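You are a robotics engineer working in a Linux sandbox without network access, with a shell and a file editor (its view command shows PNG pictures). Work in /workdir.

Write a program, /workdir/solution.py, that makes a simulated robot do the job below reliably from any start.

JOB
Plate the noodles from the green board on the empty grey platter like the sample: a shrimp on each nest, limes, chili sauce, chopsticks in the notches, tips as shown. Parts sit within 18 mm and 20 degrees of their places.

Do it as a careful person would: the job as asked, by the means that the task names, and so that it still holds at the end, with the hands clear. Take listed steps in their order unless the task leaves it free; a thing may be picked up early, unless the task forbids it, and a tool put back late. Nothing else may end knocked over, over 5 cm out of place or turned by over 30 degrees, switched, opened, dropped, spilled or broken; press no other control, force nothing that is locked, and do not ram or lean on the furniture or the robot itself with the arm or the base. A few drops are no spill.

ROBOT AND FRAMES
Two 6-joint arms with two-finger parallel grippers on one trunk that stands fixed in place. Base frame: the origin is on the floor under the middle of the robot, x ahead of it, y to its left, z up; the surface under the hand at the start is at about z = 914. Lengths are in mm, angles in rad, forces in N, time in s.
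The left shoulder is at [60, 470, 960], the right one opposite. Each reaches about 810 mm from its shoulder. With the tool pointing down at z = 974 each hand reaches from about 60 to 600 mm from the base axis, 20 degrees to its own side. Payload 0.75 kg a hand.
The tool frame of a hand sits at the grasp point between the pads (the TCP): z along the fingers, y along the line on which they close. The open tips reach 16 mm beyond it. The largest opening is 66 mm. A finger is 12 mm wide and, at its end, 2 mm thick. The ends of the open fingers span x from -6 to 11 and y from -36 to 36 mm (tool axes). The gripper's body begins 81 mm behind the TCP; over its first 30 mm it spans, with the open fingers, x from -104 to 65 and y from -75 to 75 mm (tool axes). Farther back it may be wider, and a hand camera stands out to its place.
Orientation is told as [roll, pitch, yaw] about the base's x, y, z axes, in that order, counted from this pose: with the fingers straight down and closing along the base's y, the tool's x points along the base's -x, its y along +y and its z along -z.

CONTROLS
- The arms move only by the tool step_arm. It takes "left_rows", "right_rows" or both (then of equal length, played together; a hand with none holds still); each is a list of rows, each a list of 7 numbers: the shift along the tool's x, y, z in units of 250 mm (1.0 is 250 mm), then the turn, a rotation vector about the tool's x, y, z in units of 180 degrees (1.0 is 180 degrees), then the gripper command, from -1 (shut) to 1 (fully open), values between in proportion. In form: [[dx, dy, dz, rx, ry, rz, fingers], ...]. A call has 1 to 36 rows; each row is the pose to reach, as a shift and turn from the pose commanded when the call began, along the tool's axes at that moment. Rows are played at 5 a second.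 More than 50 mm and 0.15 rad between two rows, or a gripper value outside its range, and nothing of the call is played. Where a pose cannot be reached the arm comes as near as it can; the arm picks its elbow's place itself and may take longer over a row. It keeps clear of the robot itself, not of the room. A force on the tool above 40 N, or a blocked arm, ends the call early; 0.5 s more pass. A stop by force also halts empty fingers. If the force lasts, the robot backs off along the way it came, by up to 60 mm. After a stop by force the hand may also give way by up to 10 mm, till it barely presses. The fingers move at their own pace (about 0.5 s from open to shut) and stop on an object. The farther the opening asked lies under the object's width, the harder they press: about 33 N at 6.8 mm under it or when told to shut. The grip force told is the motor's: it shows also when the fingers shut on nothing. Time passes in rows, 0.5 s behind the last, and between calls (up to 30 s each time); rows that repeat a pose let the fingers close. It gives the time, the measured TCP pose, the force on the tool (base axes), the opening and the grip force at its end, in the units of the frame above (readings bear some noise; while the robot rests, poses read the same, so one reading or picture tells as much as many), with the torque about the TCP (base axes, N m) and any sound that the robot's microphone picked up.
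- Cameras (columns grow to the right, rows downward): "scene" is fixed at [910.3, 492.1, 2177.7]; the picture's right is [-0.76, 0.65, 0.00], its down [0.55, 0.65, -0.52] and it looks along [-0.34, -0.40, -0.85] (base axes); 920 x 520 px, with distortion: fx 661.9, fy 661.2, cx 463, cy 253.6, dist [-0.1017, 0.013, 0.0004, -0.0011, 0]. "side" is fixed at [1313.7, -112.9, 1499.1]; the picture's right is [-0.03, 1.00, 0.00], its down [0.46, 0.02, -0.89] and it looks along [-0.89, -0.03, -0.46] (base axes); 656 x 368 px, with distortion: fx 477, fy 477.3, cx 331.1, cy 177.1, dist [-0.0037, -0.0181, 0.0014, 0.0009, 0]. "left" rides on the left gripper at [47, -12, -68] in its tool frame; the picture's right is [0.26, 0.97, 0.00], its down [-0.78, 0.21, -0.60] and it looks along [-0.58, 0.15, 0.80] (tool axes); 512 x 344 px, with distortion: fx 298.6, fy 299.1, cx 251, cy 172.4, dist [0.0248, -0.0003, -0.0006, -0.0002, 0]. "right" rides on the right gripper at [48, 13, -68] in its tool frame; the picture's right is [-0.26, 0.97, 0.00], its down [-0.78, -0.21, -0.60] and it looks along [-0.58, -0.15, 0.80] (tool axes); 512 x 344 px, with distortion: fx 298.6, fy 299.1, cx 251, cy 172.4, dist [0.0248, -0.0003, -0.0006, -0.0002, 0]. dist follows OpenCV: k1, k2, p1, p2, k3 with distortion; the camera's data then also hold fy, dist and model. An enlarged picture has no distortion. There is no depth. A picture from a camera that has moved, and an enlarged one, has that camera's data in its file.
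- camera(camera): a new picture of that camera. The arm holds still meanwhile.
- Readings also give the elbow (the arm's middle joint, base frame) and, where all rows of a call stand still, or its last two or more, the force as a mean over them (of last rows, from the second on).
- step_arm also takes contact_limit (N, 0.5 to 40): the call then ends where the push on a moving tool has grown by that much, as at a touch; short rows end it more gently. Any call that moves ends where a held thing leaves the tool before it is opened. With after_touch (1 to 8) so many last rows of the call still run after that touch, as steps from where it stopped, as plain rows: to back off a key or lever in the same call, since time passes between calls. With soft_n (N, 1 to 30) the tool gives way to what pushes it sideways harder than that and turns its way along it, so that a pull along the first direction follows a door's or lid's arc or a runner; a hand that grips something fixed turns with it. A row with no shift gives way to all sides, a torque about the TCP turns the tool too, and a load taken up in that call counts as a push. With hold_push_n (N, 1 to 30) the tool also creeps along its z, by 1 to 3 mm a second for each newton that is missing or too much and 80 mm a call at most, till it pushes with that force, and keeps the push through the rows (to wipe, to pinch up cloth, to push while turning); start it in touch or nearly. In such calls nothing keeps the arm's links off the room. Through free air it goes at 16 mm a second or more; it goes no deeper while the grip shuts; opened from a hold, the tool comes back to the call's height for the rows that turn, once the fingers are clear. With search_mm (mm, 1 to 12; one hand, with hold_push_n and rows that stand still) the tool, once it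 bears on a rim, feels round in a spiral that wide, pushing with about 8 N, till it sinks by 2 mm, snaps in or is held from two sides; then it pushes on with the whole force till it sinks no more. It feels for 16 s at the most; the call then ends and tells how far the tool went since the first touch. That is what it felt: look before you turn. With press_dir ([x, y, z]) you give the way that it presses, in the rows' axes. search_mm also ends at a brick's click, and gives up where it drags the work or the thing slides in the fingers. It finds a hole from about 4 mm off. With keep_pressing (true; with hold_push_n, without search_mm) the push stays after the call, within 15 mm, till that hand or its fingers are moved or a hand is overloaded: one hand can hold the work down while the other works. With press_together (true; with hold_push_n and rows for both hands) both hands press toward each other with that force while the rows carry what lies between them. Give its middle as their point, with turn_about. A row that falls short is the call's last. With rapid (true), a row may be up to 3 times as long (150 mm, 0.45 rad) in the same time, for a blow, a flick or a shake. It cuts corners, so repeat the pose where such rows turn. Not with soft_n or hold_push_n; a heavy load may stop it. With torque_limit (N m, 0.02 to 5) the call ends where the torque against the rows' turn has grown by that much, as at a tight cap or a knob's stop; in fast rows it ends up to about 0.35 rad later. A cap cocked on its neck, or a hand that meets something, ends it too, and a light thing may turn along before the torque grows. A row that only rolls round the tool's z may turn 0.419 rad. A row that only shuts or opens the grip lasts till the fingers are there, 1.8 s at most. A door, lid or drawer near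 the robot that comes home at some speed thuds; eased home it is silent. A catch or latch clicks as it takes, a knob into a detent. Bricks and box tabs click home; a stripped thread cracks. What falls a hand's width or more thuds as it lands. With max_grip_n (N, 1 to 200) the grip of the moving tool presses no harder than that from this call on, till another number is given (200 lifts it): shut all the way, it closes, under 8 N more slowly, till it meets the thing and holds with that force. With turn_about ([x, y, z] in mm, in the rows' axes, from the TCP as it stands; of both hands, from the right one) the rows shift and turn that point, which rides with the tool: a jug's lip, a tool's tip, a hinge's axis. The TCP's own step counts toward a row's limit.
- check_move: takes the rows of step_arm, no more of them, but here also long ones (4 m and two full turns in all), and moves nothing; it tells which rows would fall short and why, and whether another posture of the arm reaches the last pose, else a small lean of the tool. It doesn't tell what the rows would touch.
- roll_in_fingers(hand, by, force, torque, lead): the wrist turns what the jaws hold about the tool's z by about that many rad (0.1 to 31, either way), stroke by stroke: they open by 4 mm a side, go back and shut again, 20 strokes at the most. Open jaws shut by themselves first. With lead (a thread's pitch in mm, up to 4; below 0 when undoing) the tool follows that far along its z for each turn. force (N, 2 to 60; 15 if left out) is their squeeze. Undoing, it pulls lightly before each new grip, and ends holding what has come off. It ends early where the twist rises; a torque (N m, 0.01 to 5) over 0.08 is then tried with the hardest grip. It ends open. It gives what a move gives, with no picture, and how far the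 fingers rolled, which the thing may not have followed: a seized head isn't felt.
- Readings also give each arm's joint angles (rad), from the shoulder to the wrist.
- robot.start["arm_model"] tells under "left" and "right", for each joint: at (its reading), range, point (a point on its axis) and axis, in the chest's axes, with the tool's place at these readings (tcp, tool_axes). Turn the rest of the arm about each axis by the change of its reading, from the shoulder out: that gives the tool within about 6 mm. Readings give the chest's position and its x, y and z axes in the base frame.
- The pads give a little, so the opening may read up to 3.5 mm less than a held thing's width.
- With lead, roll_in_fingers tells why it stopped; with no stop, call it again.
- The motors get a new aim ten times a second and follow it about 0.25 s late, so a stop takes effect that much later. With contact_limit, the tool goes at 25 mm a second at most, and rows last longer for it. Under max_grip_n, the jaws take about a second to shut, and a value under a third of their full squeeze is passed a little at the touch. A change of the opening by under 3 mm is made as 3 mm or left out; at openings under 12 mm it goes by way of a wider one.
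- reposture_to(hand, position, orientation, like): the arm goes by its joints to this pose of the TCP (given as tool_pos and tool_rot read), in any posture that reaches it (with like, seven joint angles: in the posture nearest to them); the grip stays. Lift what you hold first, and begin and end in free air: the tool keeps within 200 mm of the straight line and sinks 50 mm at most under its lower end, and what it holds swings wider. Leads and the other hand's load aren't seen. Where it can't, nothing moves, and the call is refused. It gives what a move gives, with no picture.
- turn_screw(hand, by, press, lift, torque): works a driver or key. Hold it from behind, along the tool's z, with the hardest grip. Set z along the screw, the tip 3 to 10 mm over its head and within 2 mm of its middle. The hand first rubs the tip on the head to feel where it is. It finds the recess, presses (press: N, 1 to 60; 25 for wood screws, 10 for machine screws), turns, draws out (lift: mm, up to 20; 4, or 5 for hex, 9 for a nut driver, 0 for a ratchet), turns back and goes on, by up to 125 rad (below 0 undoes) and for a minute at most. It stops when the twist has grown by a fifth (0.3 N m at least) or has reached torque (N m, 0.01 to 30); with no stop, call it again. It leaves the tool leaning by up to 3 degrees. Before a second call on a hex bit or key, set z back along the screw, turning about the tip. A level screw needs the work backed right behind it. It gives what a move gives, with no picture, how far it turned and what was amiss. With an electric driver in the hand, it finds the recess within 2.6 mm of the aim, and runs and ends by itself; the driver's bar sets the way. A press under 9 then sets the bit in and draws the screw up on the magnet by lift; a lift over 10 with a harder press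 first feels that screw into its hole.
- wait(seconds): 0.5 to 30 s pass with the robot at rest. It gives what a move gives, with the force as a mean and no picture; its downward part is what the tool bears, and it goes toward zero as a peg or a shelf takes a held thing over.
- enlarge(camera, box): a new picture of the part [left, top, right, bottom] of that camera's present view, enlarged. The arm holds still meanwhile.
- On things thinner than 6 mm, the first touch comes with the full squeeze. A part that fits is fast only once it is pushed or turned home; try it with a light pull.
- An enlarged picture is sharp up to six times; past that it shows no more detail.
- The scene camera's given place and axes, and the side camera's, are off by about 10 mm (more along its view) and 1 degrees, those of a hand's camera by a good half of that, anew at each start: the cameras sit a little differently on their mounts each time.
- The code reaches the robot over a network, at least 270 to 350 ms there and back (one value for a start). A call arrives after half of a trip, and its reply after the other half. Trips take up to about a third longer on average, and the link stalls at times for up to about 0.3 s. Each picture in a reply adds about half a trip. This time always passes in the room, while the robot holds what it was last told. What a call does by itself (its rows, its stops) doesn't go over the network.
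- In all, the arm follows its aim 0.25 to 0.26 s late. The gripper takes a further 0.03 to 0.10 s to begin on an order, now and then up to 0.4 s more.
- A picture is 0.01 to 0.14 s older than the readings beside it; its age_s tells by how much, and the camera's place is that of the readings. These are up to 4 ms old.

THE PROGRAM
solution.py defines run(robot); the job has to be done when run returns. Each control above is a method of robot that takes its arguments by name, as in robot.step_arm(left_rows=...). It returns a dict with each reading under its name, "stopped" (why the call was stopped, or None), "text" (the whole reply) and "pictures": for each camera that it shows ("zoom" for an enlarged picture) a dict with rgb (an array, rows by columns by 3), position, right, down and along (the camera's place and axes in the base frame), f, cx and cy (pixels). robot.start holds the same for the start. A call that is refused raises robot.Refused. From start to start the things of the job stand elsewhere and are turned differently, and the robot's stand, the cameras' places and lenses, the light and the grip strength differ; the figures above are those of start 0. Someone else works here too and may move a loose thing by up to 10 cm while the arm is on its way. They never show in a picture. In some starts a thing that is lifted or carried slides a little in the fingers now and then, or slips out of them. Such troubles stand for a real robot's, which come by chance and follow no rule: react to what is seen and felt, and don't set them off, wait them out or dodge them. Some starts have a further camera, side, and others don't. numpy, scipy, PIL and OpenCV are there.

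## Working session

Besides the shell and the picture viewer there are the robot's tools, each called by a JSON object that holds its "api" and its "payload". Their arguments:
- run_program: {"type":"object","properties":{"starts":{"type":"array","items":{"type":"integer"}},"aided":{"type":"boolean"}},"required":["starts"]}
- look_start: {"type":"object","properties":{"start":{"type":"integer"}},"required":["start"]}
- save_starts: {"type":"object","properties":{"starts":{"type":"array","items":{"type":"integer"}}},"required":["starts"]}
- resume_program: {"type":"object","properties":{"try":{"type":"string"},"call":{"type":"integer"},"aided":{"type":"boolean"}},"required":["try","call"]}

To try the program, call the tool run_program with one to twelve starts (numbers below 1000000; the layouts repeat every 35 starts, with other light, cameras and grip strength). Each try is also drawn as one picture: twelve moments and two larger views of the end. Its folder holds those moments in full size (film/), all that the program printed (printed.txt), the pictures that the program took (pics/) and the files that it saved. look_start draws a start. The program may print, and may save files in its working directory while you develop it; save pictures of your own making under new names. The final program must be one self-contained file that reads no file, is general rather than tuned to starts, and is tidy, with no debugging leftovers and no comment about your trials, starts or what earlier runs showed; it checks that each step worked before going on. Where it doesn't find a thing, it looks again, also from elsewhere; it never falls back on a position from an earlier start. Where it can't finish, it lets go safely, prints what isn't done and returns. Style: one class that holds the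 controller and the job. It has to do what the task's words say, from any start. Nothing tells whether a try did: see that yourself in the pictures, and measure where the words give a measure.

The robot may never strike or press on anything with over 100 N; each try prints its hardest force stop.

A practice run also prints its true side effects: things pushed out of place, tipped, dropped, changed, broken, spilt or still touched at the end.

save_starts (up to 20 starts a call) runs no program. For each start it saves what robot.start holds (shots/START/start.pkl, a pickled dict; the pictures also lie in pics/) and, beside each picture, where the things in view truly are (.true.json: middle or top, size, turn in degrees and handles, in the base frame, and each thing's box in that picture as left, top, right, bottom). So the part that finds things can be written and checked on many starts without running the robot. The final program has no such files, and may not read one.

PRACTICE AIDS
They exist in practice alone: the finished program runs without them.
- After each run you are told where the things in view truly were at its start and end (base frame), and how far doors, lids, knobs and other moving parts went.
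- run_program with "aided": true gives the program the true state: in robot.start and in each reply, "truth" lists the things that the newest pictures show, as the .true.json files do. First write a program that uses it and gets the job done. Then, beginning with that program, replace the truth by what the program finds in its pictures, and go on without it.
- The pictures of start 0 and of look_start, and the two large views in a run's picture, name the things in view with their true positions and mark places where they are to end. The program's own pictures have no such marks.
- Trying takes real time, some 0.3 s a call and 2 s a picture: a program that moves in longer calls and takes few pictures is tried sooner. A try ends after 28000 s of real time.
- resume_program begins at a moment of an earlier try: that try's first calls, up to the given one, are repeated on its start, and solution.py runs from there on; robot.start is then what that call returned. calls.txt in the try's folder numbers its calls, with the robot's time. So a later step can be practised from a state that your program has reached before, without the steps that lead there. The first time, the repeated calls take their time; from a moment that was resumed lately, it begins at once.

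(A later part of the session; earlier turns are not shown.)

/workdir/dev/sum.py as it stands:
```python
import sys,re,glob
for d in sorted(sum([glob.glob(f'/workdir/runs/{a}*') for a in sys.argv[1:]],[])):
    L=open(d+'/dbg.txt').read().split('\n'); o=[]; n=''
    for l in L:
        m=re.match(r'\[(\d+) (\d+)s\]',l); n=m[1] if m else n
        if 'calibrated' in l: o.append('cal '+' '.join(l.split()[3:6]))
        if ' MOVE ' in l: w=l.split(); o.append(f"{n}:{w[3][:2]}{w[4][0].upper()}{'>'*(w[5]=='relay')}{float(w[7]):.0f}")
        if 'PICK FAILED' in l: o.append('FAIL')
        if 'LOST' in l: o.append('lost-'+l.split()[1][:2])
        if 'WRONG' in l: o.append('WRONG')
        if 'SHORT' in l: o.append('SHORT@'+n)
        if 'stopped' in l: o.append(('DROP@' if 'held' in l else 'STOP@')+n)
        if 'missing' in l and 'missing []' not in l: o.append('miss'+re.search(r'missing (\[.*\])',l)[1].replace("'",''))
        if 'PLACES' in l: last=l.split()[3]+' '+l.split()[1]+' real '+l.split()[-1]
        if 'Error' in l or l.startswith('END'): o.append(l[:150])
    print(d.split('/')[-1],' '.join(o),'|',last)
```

{"api": "run_program", "payload": {"starts": [0,1,2,3,5,6,8,9,10,11,12,13], "aided": true}}

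```text
start 0: the program ran to its end; ended at 1253 s after 534 calls; force stops 0; side effects: none; picture: runs/020_start0/film.png
truly, at the start (base frame, mm): oblong platter middle [468.0, -164.0, 923.0], turned -11.0 degrees; noodle nest middle [518.0, 300.0, 939.0], turned -86.0 degrees; noodle nest middle [525.0, 213.0, 939.0], turned -86.0 degrees; noodle nest middle [486.0, 90.0, 939.0], turned -163.0 degrees; jumbo shrimp middle [396.0, 380.0, 921.0], turned 164.0 degrees; jumbo shrimp middle [303.0, 92.0, 921.0], turned -119.0 degrees; jumbo shrimp middle [440.0, 256.0, 931.0], turned 55.0 degrees; lime wedge middle [562.0, 35.0, 934.0], turned -87.0 degrees; lime wedge middle [497.0, 376.0, 930.0], turned -40.0 degrees; chili sauce dish middle [406.0, 20.0, 935.0], turned 81.0 degrees; red chopstick middle [391.0, 220.0, 942.0], turned -176.0 degrees; red chopstick middle [355.0, 218.0, 942.0], turned -176.0 degrees; garnish board middle [449.0, 190.0, 926.0], turned -86.0 degrees
truly, at the end (base frame, mm): oblong platter middle [468.0, -164.0, 923.0], turned -11.0 degrees; noodle nest middle [505.0, -135.0, 935.0], turned -162.0 degrees; noodle nest middle [435.0, -121.0, 935.0], turned -139.0 degrees; noodle nest middle [359.0, -107.0, 935.0], turned -167.0 degrees; jumbo shrimp middle [358.0, -108.0, 957.0], turned 16.0 degrees; jumbo shrimp middle [435.0, -119.0, 957.0], turned 8.0 degrees; jumbo shrimp middle [507.0, -135.0, 957.0], turned 11.0 degrees; lime wedge middle [560.0, 22.0, 933.0], turned -92.0 degrees; lime wedge middle [355.0, -3.0, 924.0], turned 43.0 degrees; chili sauce dish middle [501.0, -211.0, 931.0], turned 57.0 degrees; red chopstick middle [600.0, -194.0, 931.0], turned -12.0 degrees; red chopstick middle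 [574.0, -186.0, 931.0], turned -12.0 degrees; sample dish middle [445.0, -540.0, 966.0], turned -88.0 degrees
empty: ['lime', 'lime']

start 1: the program ran to its end; ended at 1706 s after 675 calls; force stops 0; side effects: none; picture: runs/020_start1/film.png
truly, at the start (base frame, mm): oblong platter middle [465.0, -167.0, 923.0], turned -85.0 degrees; noodle nest middle [534.0, 338.0, 939.0], turned 132.0 degrees; noodle nest middle [553.0, 239.0, 939.0], turned 165.0 degrees; noodle nest middle [523.0, 128.0, 939.0], turned -94.0 degrees; jumbo shrimp middle [452.0, 347.0, 931.0], turned 96.0 degrees; jumbo shrimp middle [458.0, 264.0, 931.0], turned 68.0 degrees; jumbo shrimp middle [450.0, 154.0, 931.0], turned -142.0 degrees; lime wedge middle [553.0, 32.0, 934.0], turned 174.0 degrees; lime wedge middle [308.0, 144.0, 931.0], turned -126.0 degrees; chili sauce dish middle [389.0, 54.0, 935.0], turned 27.0 degrees; red chopstick middle [398.0, 243.0, 942.0], turned 176.0 degrees; red chopstick middle [362.0, 246.0, 942.0], turned 176.0 degrees; garnish board middle [450.0, 204.0, 926.0], turned -94.0 degrees
truly, at the end (base frame, mm): oblong platter middle [464.0, -167.0, 923.0], turned -85.0 degrees; noodle nest middle [497.0, -123.0, 935.0], turned 117.0 degrees; noodle nest middle [326.0, 3.0, 929.0], turned -52.0 degrees; noodle nest middle [489.0, -46.0, 935.0], turned -102.0 degrees; jumbo shrimp middle [453.0, 348.0, 931.0], turned 96.0 degrees; jumbo shrimp middle [459.0, 264.0, 931.0], turned 68.0 degrees; jumbo shrimp middle [450.0, 154.0, 931.0], turned -142.0 degrees; lime wedge middle [553.0, 32.0, 934.0], turned 173.0 degrees; lime wedge middle [308.0, 144.0, 931.0], turned -126.0 degrees; chili sauce dish middle [389.0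, 55.0, 935.0], turned 27.0 degrees; red chopstick middle [398.0, 243.0, 942.0], turned 176.0 degrees; red chopstick middle [362.0, 246.0, 942.0], turned 176.0 degrees; garnish board middle [450.0, 204.0, 926.0], turned -94.0 degrees; sample dish middle [426.0, -531.0, 966.0], turned -91.0 degrees
empty: ['nest', 'shrimp', 'shrimp', 'shrimp', 'lime', 'lime', 'dish', 'stick', 'stick']

start 2: the program ran to its end; ended at 1382 s after 522 calls; force stops 0; side effects: none; picture: runs/020_start2/film.png
truly, at the start (base frame, mm): oblong platter middle [472.0, -132.0, 923.0], turned -91.0 degrees; noodle nest middle [618.0, 347.0, 939.0], turned 116.0 degrees; noodle nest middle [613.0, 252.0, 939.0], turned -114.0 degrees; noodle nest middle [586.0, 162.0, 939.0], turned -90.0 degrees; jumbo shrimp middle [509.0, 344.0, 931.0], turned -90.0 degrees; jumbo shrimp middle [509.0, 269.0, 931.0], turned -20.0 degrees; jumbo shrimp middle [509.0, 194.0, 931.0], turned 50.0 degrees; lime wedge middle [614.0, 64.0, 934.0], turned 104.0 degrees; lime wedge middle [508.0, 110.0, 934.0], turned 0.0 degrees; chili sauce dish middle [421.0, 93.0, 935.0], turned 150.0 degrees; red chopstick middle [454.0, 269.0, 942.0], turned 180.0 degrees; red chopstick middle [418.0, 269.0, 942.0], turned 180.0 degrees; garnish board middle [509.0, 234.0, 926.0], turned -90.0 degrees
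truly, at the end (base frame, mm): oblong platter middle [472.0, -132.0, 923.0], turned -91.0 degrees; noodle nest middle [506.0, -164.0, 935.0], turned 4.0 degrees; noodle nest middle [508.0, -15.0, 935.0], turned -148.0 degrees; noodle nest middle [507.0, -92.0, 935.0], turned -123.0 degrees; jumbo shrimp middle [508.0, -167.0, 957.0], turned -75.0 degrees; jumbo shrimp middle [504.0, -94.0, 957.0], turned -71.0 degrees; jumbo shrimp middle [506.0, -17.0, 957.0], turned -76.0 degrees; lime wedge middle [430.0, -92.0, 930.0], turned -91.0 degrees; lime wedge middle [432.0, -18.0, 930.0], turned -90.0 degrees; chili sauce dish middle [430.0, -171.0, 931.0], turned 122.0 degrees; red chopstick middle [470.0, -265.0, 931.0], turned -91.0 degrees; red chopstick middle [469.0, -266.0, 937.0], turned -91.0 degrees; sample dish middle [532.0, -517.0, 966.0], turned -70.0 degrees
empty: ['stick']

start 3: the program ran to its end; ended at 1496 s after 612 calls; force stops 0; side effects: none; picture: runs/020_start3/film.png
truly, at the start (base frame, mm): oblong platter middle [405.0, -68.0, 923.0], turned -77.0 degrees; noodle nest middle [547.0, 462.0, 939.0], turned 3.0 degrees; noodle nest middle [578.0, 337.0, 936.0], turned 92.0 degrees; noodle nest middle [523.0, 248.0, 939.0], turned -88.0 degrees; jumbo shrimp middle [437.0, 426.0, 931.0], turned -88.0 degrees; jumbo shrimp middle [498.0, 349.0, 931.0], turned 109.0 degrees; jumbo shrimp middle [444.0, 276.0, 931.0], turned 52.0 degrees; lime wedge middle [506.0, 136.0, 929.0], turned 7.0 degrees; lime wedge middle [283.0, 438.0, 919.0], turned -91.0 degrees; chili sauce dish middle [580.0, 138.0, 931.0], turned 159.0 degrees; red chopstick middle [385.0, 348.0, 942.0], turned -178.0 degrees; red chopstick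 middle [349.0, 347.0, 942.0], turned -178.0 degrees; sample dish middle [466.0, -463.0, 966.0], turned -78.0 degrees; garnish board middle [442.0, 316.0, 926.0], turned -88.0 degrees
truly, at the end (base frame, mm): oblong platter middle [405.0, -68.0, 923.0], turned -77.0 degrees; noodle nest middle [432.0, -18.0, 935.0], turned -51.0 degrees; noodle nest middle [445.0, -86.0, 935.0], turned -9.0 degrees; noodle nest middle [417.0, 54.0, 935.0], turned -105.0 degrees; jumbo shrimp middle [416.0, 52.0, 957.0], turned -55.0 degrees; jumbo shrimp middle [446.0, -85.0, 957.0], turned -52.0 degrees; jumbo shrimp middle [434.0, -18.0, 957.0], turned -56.0 degrees; lime wedge middle [339.0, 31.0, 930.0], turned -78.0 degrees; lime wedge middle [360.0, -36.0, 925.0], turned 105.0 degrees; chili sauce dish middle [372.0, -117.0, 931.0], turned -168.0 degrees; red chopstick middle [429.0, -200.0, 931.0], turned -77.0 degrees; red chopstick middle [428.0, -174.0, 931.0], turned -78.0 degrees; sample dish middle [466.0, -463.0, 966.0], turned -78.0 degrees
empty: []

start 5: the program ran to its end; ended at 967 s after 417 calls; force stops 0; side effects: none; picture: runs/020_start5/film.png
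truly, at the start (base frame, mm): oblong platter middle [464.0, -143.0, 923.0], turned 31.0 degrees; noodle nest middle [560.0, 360.0, 939.0], turned 73.0 degrees; noodle nest middle [541.0, 226.0, 939.0], turned -96.0 degrees; noodle nest middle [532.0, 138.0, 939.0], turned -96.0 degrees; jumbo shrimp middle [463.0, 158.0, 931.0], turned 39.0 degrees; jumbo shrimp middle [466.0, 252.0, 931.0], turned -26.0 degrees; jumbo shrimp middle [500.0, 65.0, 931.0], turned 38.0 degrees; lime wedge middle [581.0, 58.0, 932.0], turned 117.0 degrees; lime wedge middle [314.0, 155.0, 931.0], turned -149.0 degrees; chili sauce dish middle [417.0, 86.0, 935.0], turned -96.0 degrees; red chopstick middle [411.0, 258.0, 942.0], turned 174.0 degrees; red chopstick middle [375.0, 262.0, 942.0], turned 174.0 degrees; garnish board middle [462.0, 217.0, 926.0], turned -96.0 degrees
truly, at the end (base frame, mm): oblong platter middle [464.0, -143.0, 923.0], turned 31.0 degrees; noodle nest middle [409.0, -135.0, 935.0], turned 34.0 degrees; noodle nest middle [347.0, -172.0, 935.0], turned -136.0 degrees; noodle nest middle [471.0, -97.0, 935.0], turned -140.0 degrees; jumbo shrimp middle [347.0, -171.0, 957.0], turned 55.0 degrees; jumbo shrimp middle [410.0, -134.0, 957.0], turned 51.0 degrees; jumbo shrimp middle [473.0, -98.0, 957.0], turned 54.0 degrees; lime wedge middle [581.0, 58.0, 932.0], turned 117.0 degrees; lime wedge middle [392.0, -236.0, 930.0], turned 32.0 degrees; chili sauce dish middle [521.0, -159.0, 931.0], turned -68.0 degrees; red chopstick middle [581.0, -77.0, 931.0], turned 32.0 degrees; red chopstick middle [556.0, -87.0, 931.0], turned 32.0 degrees; sample dish middle [465.0, -567.0, 966.0], turned -89.0 degrees
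empty: ['lime']

start 6: the program ran to its end; ended at 1498 s after 602 calls; force stops 0; side effects: sd shrimp2 on the floor; picture: runs/020_start6/film.png
truly, at the start (base frame, mm): oblong platter middle [521.0, -97.0, 923.0], turned -166.0 degrees; noodle nest middle [590.0, 333.0, 939.0], turned -97.0 degrees; noodle nest middle [579.0, 246.0, 939.0], turned -97.0 degrees; noodle nest middle [360.0, 281.0, 935.0], turned -92.0 degrees; jumbo shrimp middle [631.0, 408.0, 926.0], turned 172.0 degrees; jumbo shrimp middle [504.0, 273.0, 931.0], turned -27.0 degrees; jumbo shrimp middle [495.0, 199.0, 931.0], turned 43.0 degrees; lime wedge middle [595.0, 92.0, 934.0], turned -15.0 degrees; lime wedge middle [582.0, 179.0, 934.0], turned -152.0 degrees; chili sauce dish middle [390.0, 71.0, 932.0], turned 9.0 degrees; red chopstick middle [449.0, 280.0, 942.0], turned 173.0 degrees; red chopstick middle [413.0, 284.0, 942.0], turned 173.0 degrees; garnish board middle [499.0, 238.0, 926.0], turned -97.0 degrees; sample dish middle [451.0, -451.0, 966.0], turned -90.0 degrees
truly, at the end (base frame, mm): oblong platter middle [521.0, -97.0, 923.0], turned -166.0 degrees; noodle nest middle [644.0, -104.0, 935.0], turned -154.0 degrees; noodle nest middle [568.0, -122.0, 935.0], turned -154.0 degrees; noodle nest middle [499.0, -138.0, 935.0], turned -66.0 degrees; jumbo shrimp middle [569.0, -123.0, 957.0], turned -139.0 degrees; jumbo shrimp middle [639.0, -104.0, 957.0], turned -137.0 degrees; jumbo shrimp middle [487.0, 343.0, 6.0], turned -98.0 degrees; lime wedge middle [614.0, 85.0, 932.0], turned -48.0 degrees; lime wedge middle [620.0, -28.0, 930.0], turned -173.0 degrees; chili sauce dish middle [475.0, -68.0, 931.0], turned 31.0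 degrees; red chopstick middle [416.0, -124.0, 931.0], turned -165.0 degrees; red chopstick middle [390.0, -128.0, 931.0], turned -165.0 degrees; sample dish middle [451.0, -451.0, 966.0], turned -90.0 degrees
empty: ['shrimp', 'lime']

start 8: the program ran to its end; ended at 2010 s after 798 calls; force stops 0; side effects: none; picture: runs/020_start8/film.png
truly, at the start (base frame, mm): oblong platter middle [486.0, -209.0, 923.0], turned 10.0 degrees; noodle nest middle [500.0, 329.0, 939.0], turned -82.0 degrees; noodle nest middle [556.0, 259.0, 939.0], turned 105.0 degrees; noodle nest middle [524.0, 154.0, 939.0], turned -82.0 degrees; jumbo shrimp middle [421.0, 352.0, 931.0], turned 99.0 degrees; jumbo shrimp middle [432.0, 249.0, 931.0], turned -12.0 degrees; jumbo shrimp middle [333.0, 79.0, 931.0], turned -80.0 degrees; lime wedge middle [559.0, 348.0, 929.0], turned -85.0 degrees; lime wedge middle [523.0, 75.0, 934.0], turned -153.0 degrees; chili sauce dish middle [407.0, 93.0, 935.0], turned 93.0 degrees; red chopstick middle [378.0, 241.0, 942.0], turned -172.0 degrees; red chopstick middle [342.0, 236.0, 942.0], turned -172.0 degrees
truly, at the end (base frame, mm): oblong platter middle [486.0, -209.0, 923.0], turned 10.0 degrees; noodle nest middle [509.0, -167.0, 935.0], turned 153.0 degrees; noodle nest middle [437.0, -182.0, 935.0], turned 58.0 degrees; noodle nest middle [365.0, -194.0, 935.0], turned 111.0 degrees; jumbo shrimp middle [439.0, -181.0, 957.0], turned 30.0 degrees; jumbo shrimp middle [368.0, -193.0, 957.0], turned 31.0 degrees; jumbo shrimp middle [511.0, -168.0, 957.0], turned 33.0 degrees; lime wedge middle [560.0, 348.0, 929.0], turned -86.0 degrees; lime wedge middle [304.0, 101.0, 924.0], turned 63.0 degrees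; chili sauce dish middle [410.0, 93.0, 935.0], turned 93.0 degrees; red chopstick middle [380.0, 241.0, 942.0], turned -172.0 degrees; red chopstick middle [345.0, 236.0, 942.0], turned -172.0 degrees; garnish board middle [440.0, 215.0, 926.0], turned -82.0 degrees
empty: ['lime', 'lime', 'dish', 'stick', 'stick']

start 9: the program ran to its end; ended at 1465 s after 586 calls; force stops 0; side effects: none; picture: runs/020_start9/film.png
truly, at the start (base frame, mm): oblong platter middle [533.0, -147.0, 923.0], turned -32.0 degrees; noodle nest middle [594.0, 429.0, 935.0], turned 32.0 degrees; noodle nest middle [594.0, 267.0, 935.0], turned 82.0 degrees; noodle nest middle [584.0, 186.0, 938.0], turned -12.0 degrees; jumbo shrimp middle [453.0, 366.0, 931.0], turned -90.0 degrees; jumbo shrimp middle [558.0, 341.0, 931.0], turned 96.0 degrees; jumbo shrimp middle [467.0, 194.0, 931.0], turned -75.0 degrees; lime wedge middle [589.0, 118.0, 931.0], turned -156.0 degrees; lime wedge middle [451.0, 97.0, 934.0], turned -40.0 degrees; chili sauce dish middle [383.0, 131.0, 935.0], turned -90.0 degrees; red chopstick middle [398.0, 291.0, 942.0], turned -180.0 degrees; red chopstick middle [362.0, 291.0, 942.0], turned -180.0 degrees; garnish board middle [453.0, 256.0, 926.0], turned -90.0 degrees
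truly, at the end (base frame, mm): oblong platter middle [533.0, -147.0, 923.0], turned -32.0 degrees; noodle nest middle [574.0, -134.0, 935.0], turned 41.0 degrees; noodle nest middle [452.0, -55.0, 935.0], turned 3.0 degrees; noodle nest middle [515.0, -94.0, 935.0], turned -80.0 degrees; jumbo shrimp middle [516.0, -95.0, 957.0], turned -12.0 degrees; jumbo shrimp middle [573.0, -133.0, 957.0], turned -5.0 degrees; jumbo shrimp middle [451.0, -57.0, 957.0], turned -1.0 degrees; lime wedge middle [589.0, 127.0, 931.0], turned -146.0 degrees; lime wedge middle [411.0, -123.0, 930.0], turned -31.0 degrees; chili sauce dish middle [545.0, -203.0, 931.0], turned -123.0 degrees; red chopstick middle [644.0, -221.0, 931.0], turned -32.0 degrees; red chopstick middle [623.0, -207.0, 931.0], turned -32.0 degrees; sample dish middle [523.0, -522.0, 966.0], turned -101.0 degrees
empty: ['lime']

start 10: the program ran to its end; ended at 1337 s after 600 calls; force stops 0; side effects: none; picture: runs/020_start10/film.png
truly, at the start (base frame, mm): oblong platter middle [454.0, -139.0, 923.0], turned -6.0 degrees; noodle nest middle [555.0, 282.0, 939.0], turned -25.0 degrees; noodle nest middle [528.0, 200.0, 939.0], turned -90.0 degrees; noodle nest middle [527.0, 112.0, 939.0], turned -90.0 degrees; jumbo shrimp middle [489.0, 370.0, 924.0], turned 165.0 degrees; jumbo shrimp middle [448.0, 187.0, 931.0], turned -167.0 degrees; jumbo shrimp middle [309.0, 84.0, 926.0], turned -166.0 degrees; lime wedge middle [568.0, 34.0, 934.0], turned 125.0 degrees; lime wedge middle [451.0, 81.0, 934.0], turned -24.0 degrees; chili sauce dish middle [379.0, 59.0, 935.0], turned -90.0 degrees; red chopstick middle [395.0, 219.0, 942.0], turned 180.0 degrees; red chopstick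 middle [359.0, 219.0, 942.0], turned 180.0 degrees; sample dish middle [518.0, -487.0, 966.0], turned -75.0 degrees; garnish board middle [450.0, 183.0, 926.0], turned -90.0 degrees
truly, at the end (base frame, mm): oblong platter middle [454.0, -139.0, 923.0], turned -6.0 degrees; noodle nest middle [413.0, -98.0, 935.0], turned -43.0 degrees; noodle nest middle [489.0, -104.0, 935.0], turned -135.0 degrees; noodle nest middle [342.0, -90.0, 935.0], turned -100.0 degrees; jumbo shrimp middle [413.0, -96.0, 957.0], turned 20.0 degrees; jumbo shrimp middle [341.0, -91.0, 957.0], turned 21.0 degrees; jumbo shrimp middle [490.0, -104.0, 957.0], turned 18.0 degrees; lime wedge middle [411.0, -174.0, 930.0], turned -7.0 degrees; lime wedge middle [339.0, -168.0, 930.0], turned -4.0 degrees; chili sauce dish middle [490.0, -184.0, 931.0], turned -117.0 degrees; red chopstick middle [561.0, -147.0, 930.0], turned 84.0 degrees; red chopstick middle [587.0, -154.0, 931.0], turned -5.0 degrees; sample dish middle [518.0, -487.0, 966.0], turned -75.0 degrees
empty: []

start 11: the program ran to its end; ended at 1892 s after 792 calls; force stops 0; side effects: none; picture: runs/020_start11/film.png
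truly, at the start (base frame, mm): oblong platter middle [454.0, -148.0, 923.0], turned 5.0 degrees; noodle nest middle [574.0, 316.0, 939.0], turned 38.0 degrees; noodle nest middle [555.0, 207.0, 939.0], turned 170.0 degrees; noodle nest middle [525.0, 130.0, 939.0], turned -92.0 degrees; jumbo shrimp middle [435.0, 167.0, 931.0], turned 2.0 degrees; jumbo shrimp middle [450.0, 238.0, 931.0], turned -22.0 degrees; jumbo shrimp middle [332.0, 72.0, 931.0], turned -76.0 degrees; lime wedge middle [389.0, 75.0, 934.0], turned 92.0 degrees; lime wedge middle [547.0, 13.0, 930.0], turned 112.0 degrees; chili sauce dish middle [458.0, 21.0, 932.0], turned -91.0 degrees; red chopstick middle [395.0, 239.0, 942.0], turned 178.0 degrees; red chopstick middle [359.0, 240.0, 942.0], turned 178.0 degrees; garnish board middle [449.0, 203.0, 926.0], turned -92.0 degrees; sample dish middle [441.0, -563.0, 966.0], turned -88.0 degrees
truly, at the end (base frame, mm): oblong platter middle [454.0, -148.0, 923.0], turned 5.0 degrees; noodle nest middle [490.0, -107.0, 935.0], turned -12.0 degrees; noodle nest middle [408.0, -118.0, 935.0], turned -149.0 degrees; noodle nest middle [332.0, -124.0, 935.0], turned -82.0 degrees; jumbo shrimp middle [331.0, -123.0, 957.0], turned 26.0 degrees; jumbo shrimp middle [410.0, -120.0, 957.0], turned 29.0 degrees; jumbo shrimp middle [492.0, -107.0, 957.0], turned 30.0 degrees; lime wedge middle [345.0, 63.0, 934.0], turned 104.0 degrees; lime wedge middle [548.0, 12.0, 930.0], turned 112.0 degrees; chili sauce dish middle [458.0, 20.0, 931.0], turned -92.0 degrees; red chopstick middle [396.0, 247.0, 942.0], turned 176.0 degrees; red chopstick middle [358.0, 242.0, 942.0], turned 177.0 degrees; garnish board middle [450.0, 204.0, 926.0],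 turned -92.0 degrees; sample dish middle [441.0, -563.0, 966.0], turned -88.0 degrees
empty: ['lime', 'lime', 'dish', 'stick', 'stick']

start 12: the program ran to its end; ended at 886 s after 356 calls; force stops 0; side effects: none; picture: runs/020_start12/film.png
truly, at the start (base frame, mm): oblong platter middle [496.0, -69.0, 923.0], turned 21.0 degrees; noodle nest middle [532.0, 464.0, 935.0], turned 143.0 degrees; noodle nest middle [487.0, 295.0, 939.0], turned -85.0 degrees; noodle nest middle [553.0, 209.0, 936.0], turned -66.0 degrees; jumbo shrimp middle [431.0, 459.0, 924.0], turned 144.0 degrees; jumbo shrimp middle [408.0, 307.0, 931.0], turned -15.0 degrees; jumbo shrimp middle [407.0, 203.0, 931.0], turned -88.0 degrees; lime wedge middle [505.0, 128.0, 934.0], turned 143.0 degrees; lime wedge middle [421.0, 149.0, 934.0], turned 5.0 degrees; chili sauce dish middle [351.0, 142.0, 935.0], turned -85.0 degrees; red chopstick middle [353.0, 303.0, 942.0], turned -175.0 degrees; red chopstick middle [318.0, 300.0, 942.0], turned -175.0 degrees; garnish board middle [411.0, 272.0, 926.0], turned -85.0 degrees; sample dish middle [466.0, -397.0, 966.0], turned -91.0 degrees
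truly, at the end (base frame, mm): oblong platter middle [496.0, -69.0, 923.0], turned 21.0 degrees; noodle nest middle [509.0, -23.0, 935.0], turned 49.0 degrees; noodle nest middle [375.0, -80.0, 935.0], turned 79.0 degrees; noodle nest middle [445.0, -51.0, 935.0], turned -106.0 degrees; jumbo shrimp middle [448.0, -52.0, 957.0], turned 44.0 degrees; jumbo shrimp middle [513.0, -22.0, 957.0], turned 40.0 degrees; jumbo shrimp middle [379.0, -82.0, 957.0], turned 42.0 degrees; lime wedge middle [406.0, -148.0, 930.0], turned 17.0 degrees; lime wedge middle [473.0, -122.0, 930.0], turned 20.0 degrees; chili sauce dish middle [550.0, -92.0, 931.0], turned -66.0 degrees; red chopstick middle [621.0, -24.0, 930.0], turned -69.0 degrees; red chopstick middle [599.0, -36.0, 931.0], turned 22.0 degrees; sample dish middle [466.0, -397.0, 966.0], turned -91.0 degrees
empty: []

start 13: the program ran to its end; ended at 15 s after 5 calls; force stops 0; side effects: none; picture: runs/020_start13/film.png
truly, at the start (base frame, mm): oblong platter middle [529.0, -112.0, 923.0], turned -25.0 degrees; noodle nest middle [555.0, 442.0, 939.0], turned -102.0 degrees; noodle nest middle [608.0, 344.0, 939.0], turned -62.0 degrees; noodle nest middle [595.0, 249.0, 939.0], turned 158.0 degrees; jumbo shrimp middle [488.0, 408.0, 931.0], turned -88.0 degrees; jumbo shrimp middle [401.0, 180.0, 931.0], turned 163.0 degrees; jumbo shrimp middle [372.0, 91.0, 921.0], turned 1.0 degrees; lime wedge middle [571.0, 174.0, 934.0], turned 2.0 degrees; lime wedge middle [412.0, 479.0, 929.0], turned 179.0 degrees; chili sauce dish middle [491.0, 165.0, 935.0], turned 57.0 degrees; red chopstick middle [436.0, 332.0, 942.0], turned -178.0 degrees; red chopstick middle [400.0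, 330.0, 942.0], turned -178.0 degrees; garnish board middle [492.0, 299.0, 926.0], turned -88.0 degrees
truly, at the end (base frame, mm): oblong platter middle [529.0, -112.0, 923.0], turned -25.0 degrees; noodle nest middle [555.0, 442.0, 939.0], turned -102.0 degrees; noodle nest middle [608.0, 344.0, 939.0], turned -62.0 degrees; noodle nest middle [595.0, 249.0, 939.0], turned 158.0 degrees; jumbo shrimp middle [488.0, 408.0, 931.0], turned -88.0 degrees; jumbo shrimp middle [401.0, 180.0, 931.0], turned 163.0 degrees; jumbo shrimp middle [372.0, 91.0, 921.0], turned 1.0 degrees; lime wedge middle [571.0, 174.0, 934.0], turned 2.0 degrees; lime wedge middle [412.0, 479.0, 929.0], turned 179.0 degrees; chili sauce dish middle [491.0, 165.0, 935.0], turned 57.0 degrees; red chopstick middle [436.0, 332.0, 942.0], turned -178.0 degrees; red chopstick middle [400.0, 330.0, 942.0], turned -178.0 degrees; sample dish middle [555.0, -483.0, 966.0], turned -103.0 degrees
lf.calibrate() for attempt in range(2)):
               ~~~~~~~~~~~~~~^^
  File "/workdir/dev/harness.py", line 56, in calibrate
    ok=super().calibrate(); G=s.gauge(); say(s.tag(),'calibrated',ok,'vote',round(s.notch_vote,1),' '.join(f'{x.name[0]}{x.share*10:.0f}' for x in s.sights if x.share==x.share),'gauge',G[:2,3],*[np.degrees(s.state[SLOT[h,'joints']]) for h in SIDE]); return ok
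                                                                                                                                                   ^^^^^^^^
AttributeError: 'Dbg' object has no attribute 'sights'
```

```bash
cd /workdir; sed -i "s/for l in L:/last=''\n    for l in L:/" dev/sum.py; python3 dev/sum.py 020 | sed 's/cal True vote//' | cut -c1-900
```

```text
020_start0  2.9 41:neL>4 61:neR0 83:neL2 105:neL>4 124:neR0 144:shL>3 164:shR0 183:shR3 204:shL2 222:liL>3 FAIL 238:liL>4 263:liL>7 289:liR0 DROP@298 FAIL 304:liR1 DROP@313 FAIL 319:liR1 DROP@329 FAIL 335:liR3 DROP@348 FAIL 353:liL>8 FAIL 372:liR9 DROP@380 FAIL 386:liR10 FAIL 399:liL>10 lost-sh FAIL 417:diR0 437:stL>4 457:liR10 DROP@465 FAIL 471:stR1 WRONG 490:stL>4 510:stR1 END ['lime', 'lime'] | xxxxxx--xxx 1236s] real 1535s
020_start1  2.8 43:neL2 64:neL>3 82:neR0 FAIL 93:neR0 WRONG 118:neR1 FAIL 131:neR1 FAIL 146:neR0 FAIL 157:neR1 FAIL 168:neR1 WRONG FAIL 179:neR2 FAIL 190:neR2 FAIL 199:neR2 FAIL 209:neR2 FAIL 220:neR2 WRONG FAIL 231:neR2 FAIL 242:neR2 FAIL 258:neR3 FAIL 267:neL>3 284:neR1 FAIL 295:neR1 FAIL 306:neR1 WRONG FAIL 319:neR2 FAIL 331:neR2 FAIL 342:neR1 WRONG WRONG FAIL 353:neR2 FAIL 370:neR2 FAIL 387:neR2 FAIL 398:neR2 FAIL 411:neR2 432:neL>3 454:neR2 FAIL 465:neR3 FAIL 476:neR3 FAIL 487:neR2 FAIL 498:neR3 FAIL 509:neL>3 527:neR2 FAIL 538:neR3 FAIL 549:neL>3 567:neL>3 586:neL>3 605:neL>3 623:neL>3 640:neL>3 660:neL>3 END ['nest', 'shrimp', 'shrimp', 'shrimp', 'lime', 'lime', 'dish', 'stick', 'stick'] | -xx-------- 1674s] real 1870s
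020_start10  2.6 41:neL>3 60:neL4 78:neL2 98:shR2 119:shL2 141:shL2 160:shR0 179:shR0 197:shR0 215:shR0 234:liL>3 255:liR1 276:liL>5 297:shR0 317:shR0 334:liR0 358:shR0 378:shR0 396:shR0 416:shR0 434:shR0 452:diR1 472:shR0 489:shR0 508:shR0 526:stL>5 544:stR2 562:stL>5 581:stR2 END [] | xxxxxxxxxxx 1334s] real 1611s
020_start11  2.3 41:neL>3 lost-ne FAIL 46:neL>3 66:neR0 86:neL2 107:neL>3 125:neR0 142:shR1 162:shL>3 181:shR0 200:shL2 DROP@207 FAIL 213:shL2 DROP@221 FAIL 227:shL3 DROP@235 FAIL 241:shL>3 259:shR0 276:liR1 DROP@285 FAIL 290:liR2 DROP@301 DROP@302 FAIL 307:liR2 DROP@319 FAIL 324:liR2 FAIL 337:liR3 FAIL 354:liL>3 DROP@364 FAIL 369:liR3 FAIL 386:liR2 DROP@399 FAIL 405:liR3 DROP@415 FAIL 420:liL>3 DROP@431 FAIL 436:liL>3 DROP@446 FAIL 451:liL>4 472:liR1 DROP@485 FAIL 490:liR1 DROP@503 FAIL 509:liR1 DROP@520 FAIL 526:liR2 DROP@535 FAIL 541:liR2 FAIL 557:liR2 DROP@565 FAIL 571:liR2 DROP@579 FAIL 585:liR2 FAIL 602:liR2 DROP@611 DROP@612 FAIL 618:liR2 FAIL 633:liR4 DROP@643 DROP@644 FAIL 650:liL>6 672:liR2 DROP@681 FAIL 687:liR2 FAIL 699:liR3 DROP@711 FAIL 716:liL>3 737:liR2 DROP@748 FAIL 754:liR3 FAIL 772:liL>3 END ['lime', 'lime', 'dish', 'stick', 'stick'] | xxxxxx----- 1855s] real 2111s
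020_start12  2.9 43:neL1 WRONG 64:neL1 83:neL1 106:neL2 128:shL2 146:shL2 170:shL2 191:liL>3 209:liR0 DROP@219 DROP@220 FAIL 225:liR1 251:liL>3 272:liR0 293:diR2 315:stL6 336:stL6 END [] | xxxxxxxxxxx 884s] real 1133s
020_start13 cal '.join(f'{x.name[0]}{x.share*10:.0f}' for x AttributeError: 'Dbg' object has no attribute 'sights' | 
020_start2  -3.2 41:neL2 60:neL>3 FAIL 71:neL>3 88:neR0 107:neL>3 127:neR0 152:shL>4 170:shR2 189:shL>3 lost-sh 207:shR0 227:shL>3 244:shR0 261:liL2 280:liL>6 301:liR0 DROP@310 FAIL 316:liR0 336:diR2 355:stL>4 372:stR1 lost-st miss[stick] 391:stL>4 miss[stick] 411:stR1 miss[stick] miss[stick] WRONG WRONG miss[stick] miss[stick] END ['stick'] | xxxxxxxxx-x 1372s] real 1697s
020_start3  2.5 43:neL0 lost-ne FAIL 48:neL1 67:neL0 86:neL>2 104:neR0 125:shL0 145:shL>3 165:shR0 185:shL>2 205:shR0 223:liL1 246:liL2 FAIL 265:liL5 293:liL6 FAIL 308:liL6 329:liL6 FAIL 341:liL7 363:liL4 393:diL2 413:stL>6 438:stR2 459:stR2 483:stR2 FAIL 495:stR2 FAIL 505:stR2 530:stR2 550:stL>6 573:stL>6 592:stR1 END [] | xxxxxxxxxxx 1494s] real 1745s
020_start5  2.6 41:neL>3 60:neR0 79:neL>3 99:neR0 DROP@107 115:neR0 136:neL>3 157:neR0 176:shL3 199:shR1 218:shL>3 236:shR0 257:shL>3 274:shR0 294:liR3 DROP@305 313:liR1 331:diR2 353:stL6 373:stL>5 391:stR2 END ['lime'] | xxxxxx-xxxx 954s] real 1259s
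020_start6  -2.1 41:neL>6 58:neR3 78:neL>4 97:neR1 114:neL>3 137:neR0 157:shL>8 175:shR6 FAIL 186:shR6 FAIL lost-sh miss[shrimp] 199:shL>8 miss[shrimp] 218:shR6 FAIL lost-sh miss[shrimp] 231:shR6 miss[shrimp] 253:shL>6 miss[shrimp] 275:shR3 miss[shrimp] 295:liL>11 FAIL miss[shrimp] 313:liL>10 FAIL miss[shrimp] 332:liL>11 miss[shrimp] 353:liR6 miss[shrimp] 375:liL>6 DROP@382 FAIL miss[shrimp] 390:liL>7 FAIL miss[shrimp] 405:liL>8 DROP@416 FAIL miss[shrimp] 423:liL>8 FAIL miss[shrimp] 443:diR1 miss[shrimp] 469:stL3 miss[shrimp] 490:stL3 miss[shrimp] miss[shrimp] miss[shrimp] miss[shrimp] END ['shrimp', 'lime'] | xxx-xx-xxxx 1492s] real 1785s
020_start8  2.7 43:neL>3 63:neR0 82:neL>3 109:neL>3 126:neR0 147:neL>3 165:neR0 183:shR2 204:shL>3 223:shR0 241:shL>3 260:shR0 281:liR6 308:liL>7 332:liR0 DROP@342 FAIL 348:liR0 lost-li FAIL 353:liR0 DROP@362 FAIL 368:liR1 DROP@380 FAIL 386:liR1 DROP@395 FAIL 400:liR1 FAIL 417:liR1 DROP@425 FAIL 431:liR1 DROP@439 FAIL 445:liR1 DROP@456 FAIL 462:liR2 DROP@471 FAIL 477:liR2 FAIL 494:liR1 DROP@504 FAIL 510:liR2 DROP@518 FAIL 524:liR2 DROP@534 FAIL 540:liR2 DROP@553 FAIL 559:liR3 DROP@567 FAIL 574:liR2 DROP@584 FAIL 590:liR2 DROP@599 FAIL 605:liR3 FAIL 620:liR3 DROP@628 FAIL 634:liL>4 DROP@646 FAIL 651:liR4 FAIL 666:liR4 DROP@675 FAIL 681:liL>3 FAIL 698:liR4 FAIL 711:liL>4 FAIL 723:liL>3 FAIL 737:liR5 DROP@746 DROP@747 FAIL 752:liR4 FAIL 768:liR4 FAIL 782:liR7 FAIL END ['lime', 'lime', 'dish', 'stick', 'stick'] | xxxxxx----- 1963s] real 2086s
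020_start9  3.2 43:neL>4 lost-ne FAIL 51:neL>5 69:neR1 86:neL>4 104:neR0 122:neL>4 140:neR0 DROP@149 157:neR2 176:shL>4 197:shR2 DROP@207 215:shR2 232:shL>4 255:shR1 276:shL2 295:liL>3 FAIL 309:liL4 DROP@318 FAIL 324:liL>4 DROP@334 FAIL 340:liL4 DROP@348 DROP@349 FAIL 354:liL>4 DROP@366 FAIL 372:liL3 DROP@379 FAIL 385:liL2 FAIL 396:liL2 FAIL 408:liL3 429:liL>10 FAIL 434:liL>11 FAIL 439:diR3 458:liL>10 FAIL 470:liL>11 FAIL 475:liL>11 FAIL 480:stL>5 500:stR2 523:stL>4 543:stR1 560:liL>11 FAIL 565:liL>12 FAIL 574:liL>12 FAIL 581:liL>13 FAIL END ['lime'] | xxxxxx-xxxx 1462s] real 1748s
```

```bash
cd /workdir; ls; wc -l src/* dev/harness.py; ls runs | tail -5; ls runs/020* | head -30
```

```text
dev
pics
runs
shots
solution.py
src
start0
  485 src/a_base.py
   83 src/a_grip.py
  346 src/b_see.py
  154 src/c_plan.py
  144 src/d_move.py
  208 src/e_job.py
   80 dev/harness.py
 1500 total
020_start3
020_start5
020_start6
020_start8
020_start9
runs/020_start0:
calls.txt
dbg.txt
film
film.png
log.pkl
moves.pkl
pics
printed.txt
solution.py
st041.pkl
st061.pkl
st083.pkl
st105.pkl
st124.pkl
st144.pkl
st164.pkl
st183.pkl
st204.pkl
st222.pkl
st238.pkl
st263.pkl
st289.pkl
st304.pkl
st319.pkl
st335.pkl
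st353.pkl
st372.pkl
st386.pkl
st399.pkl
```

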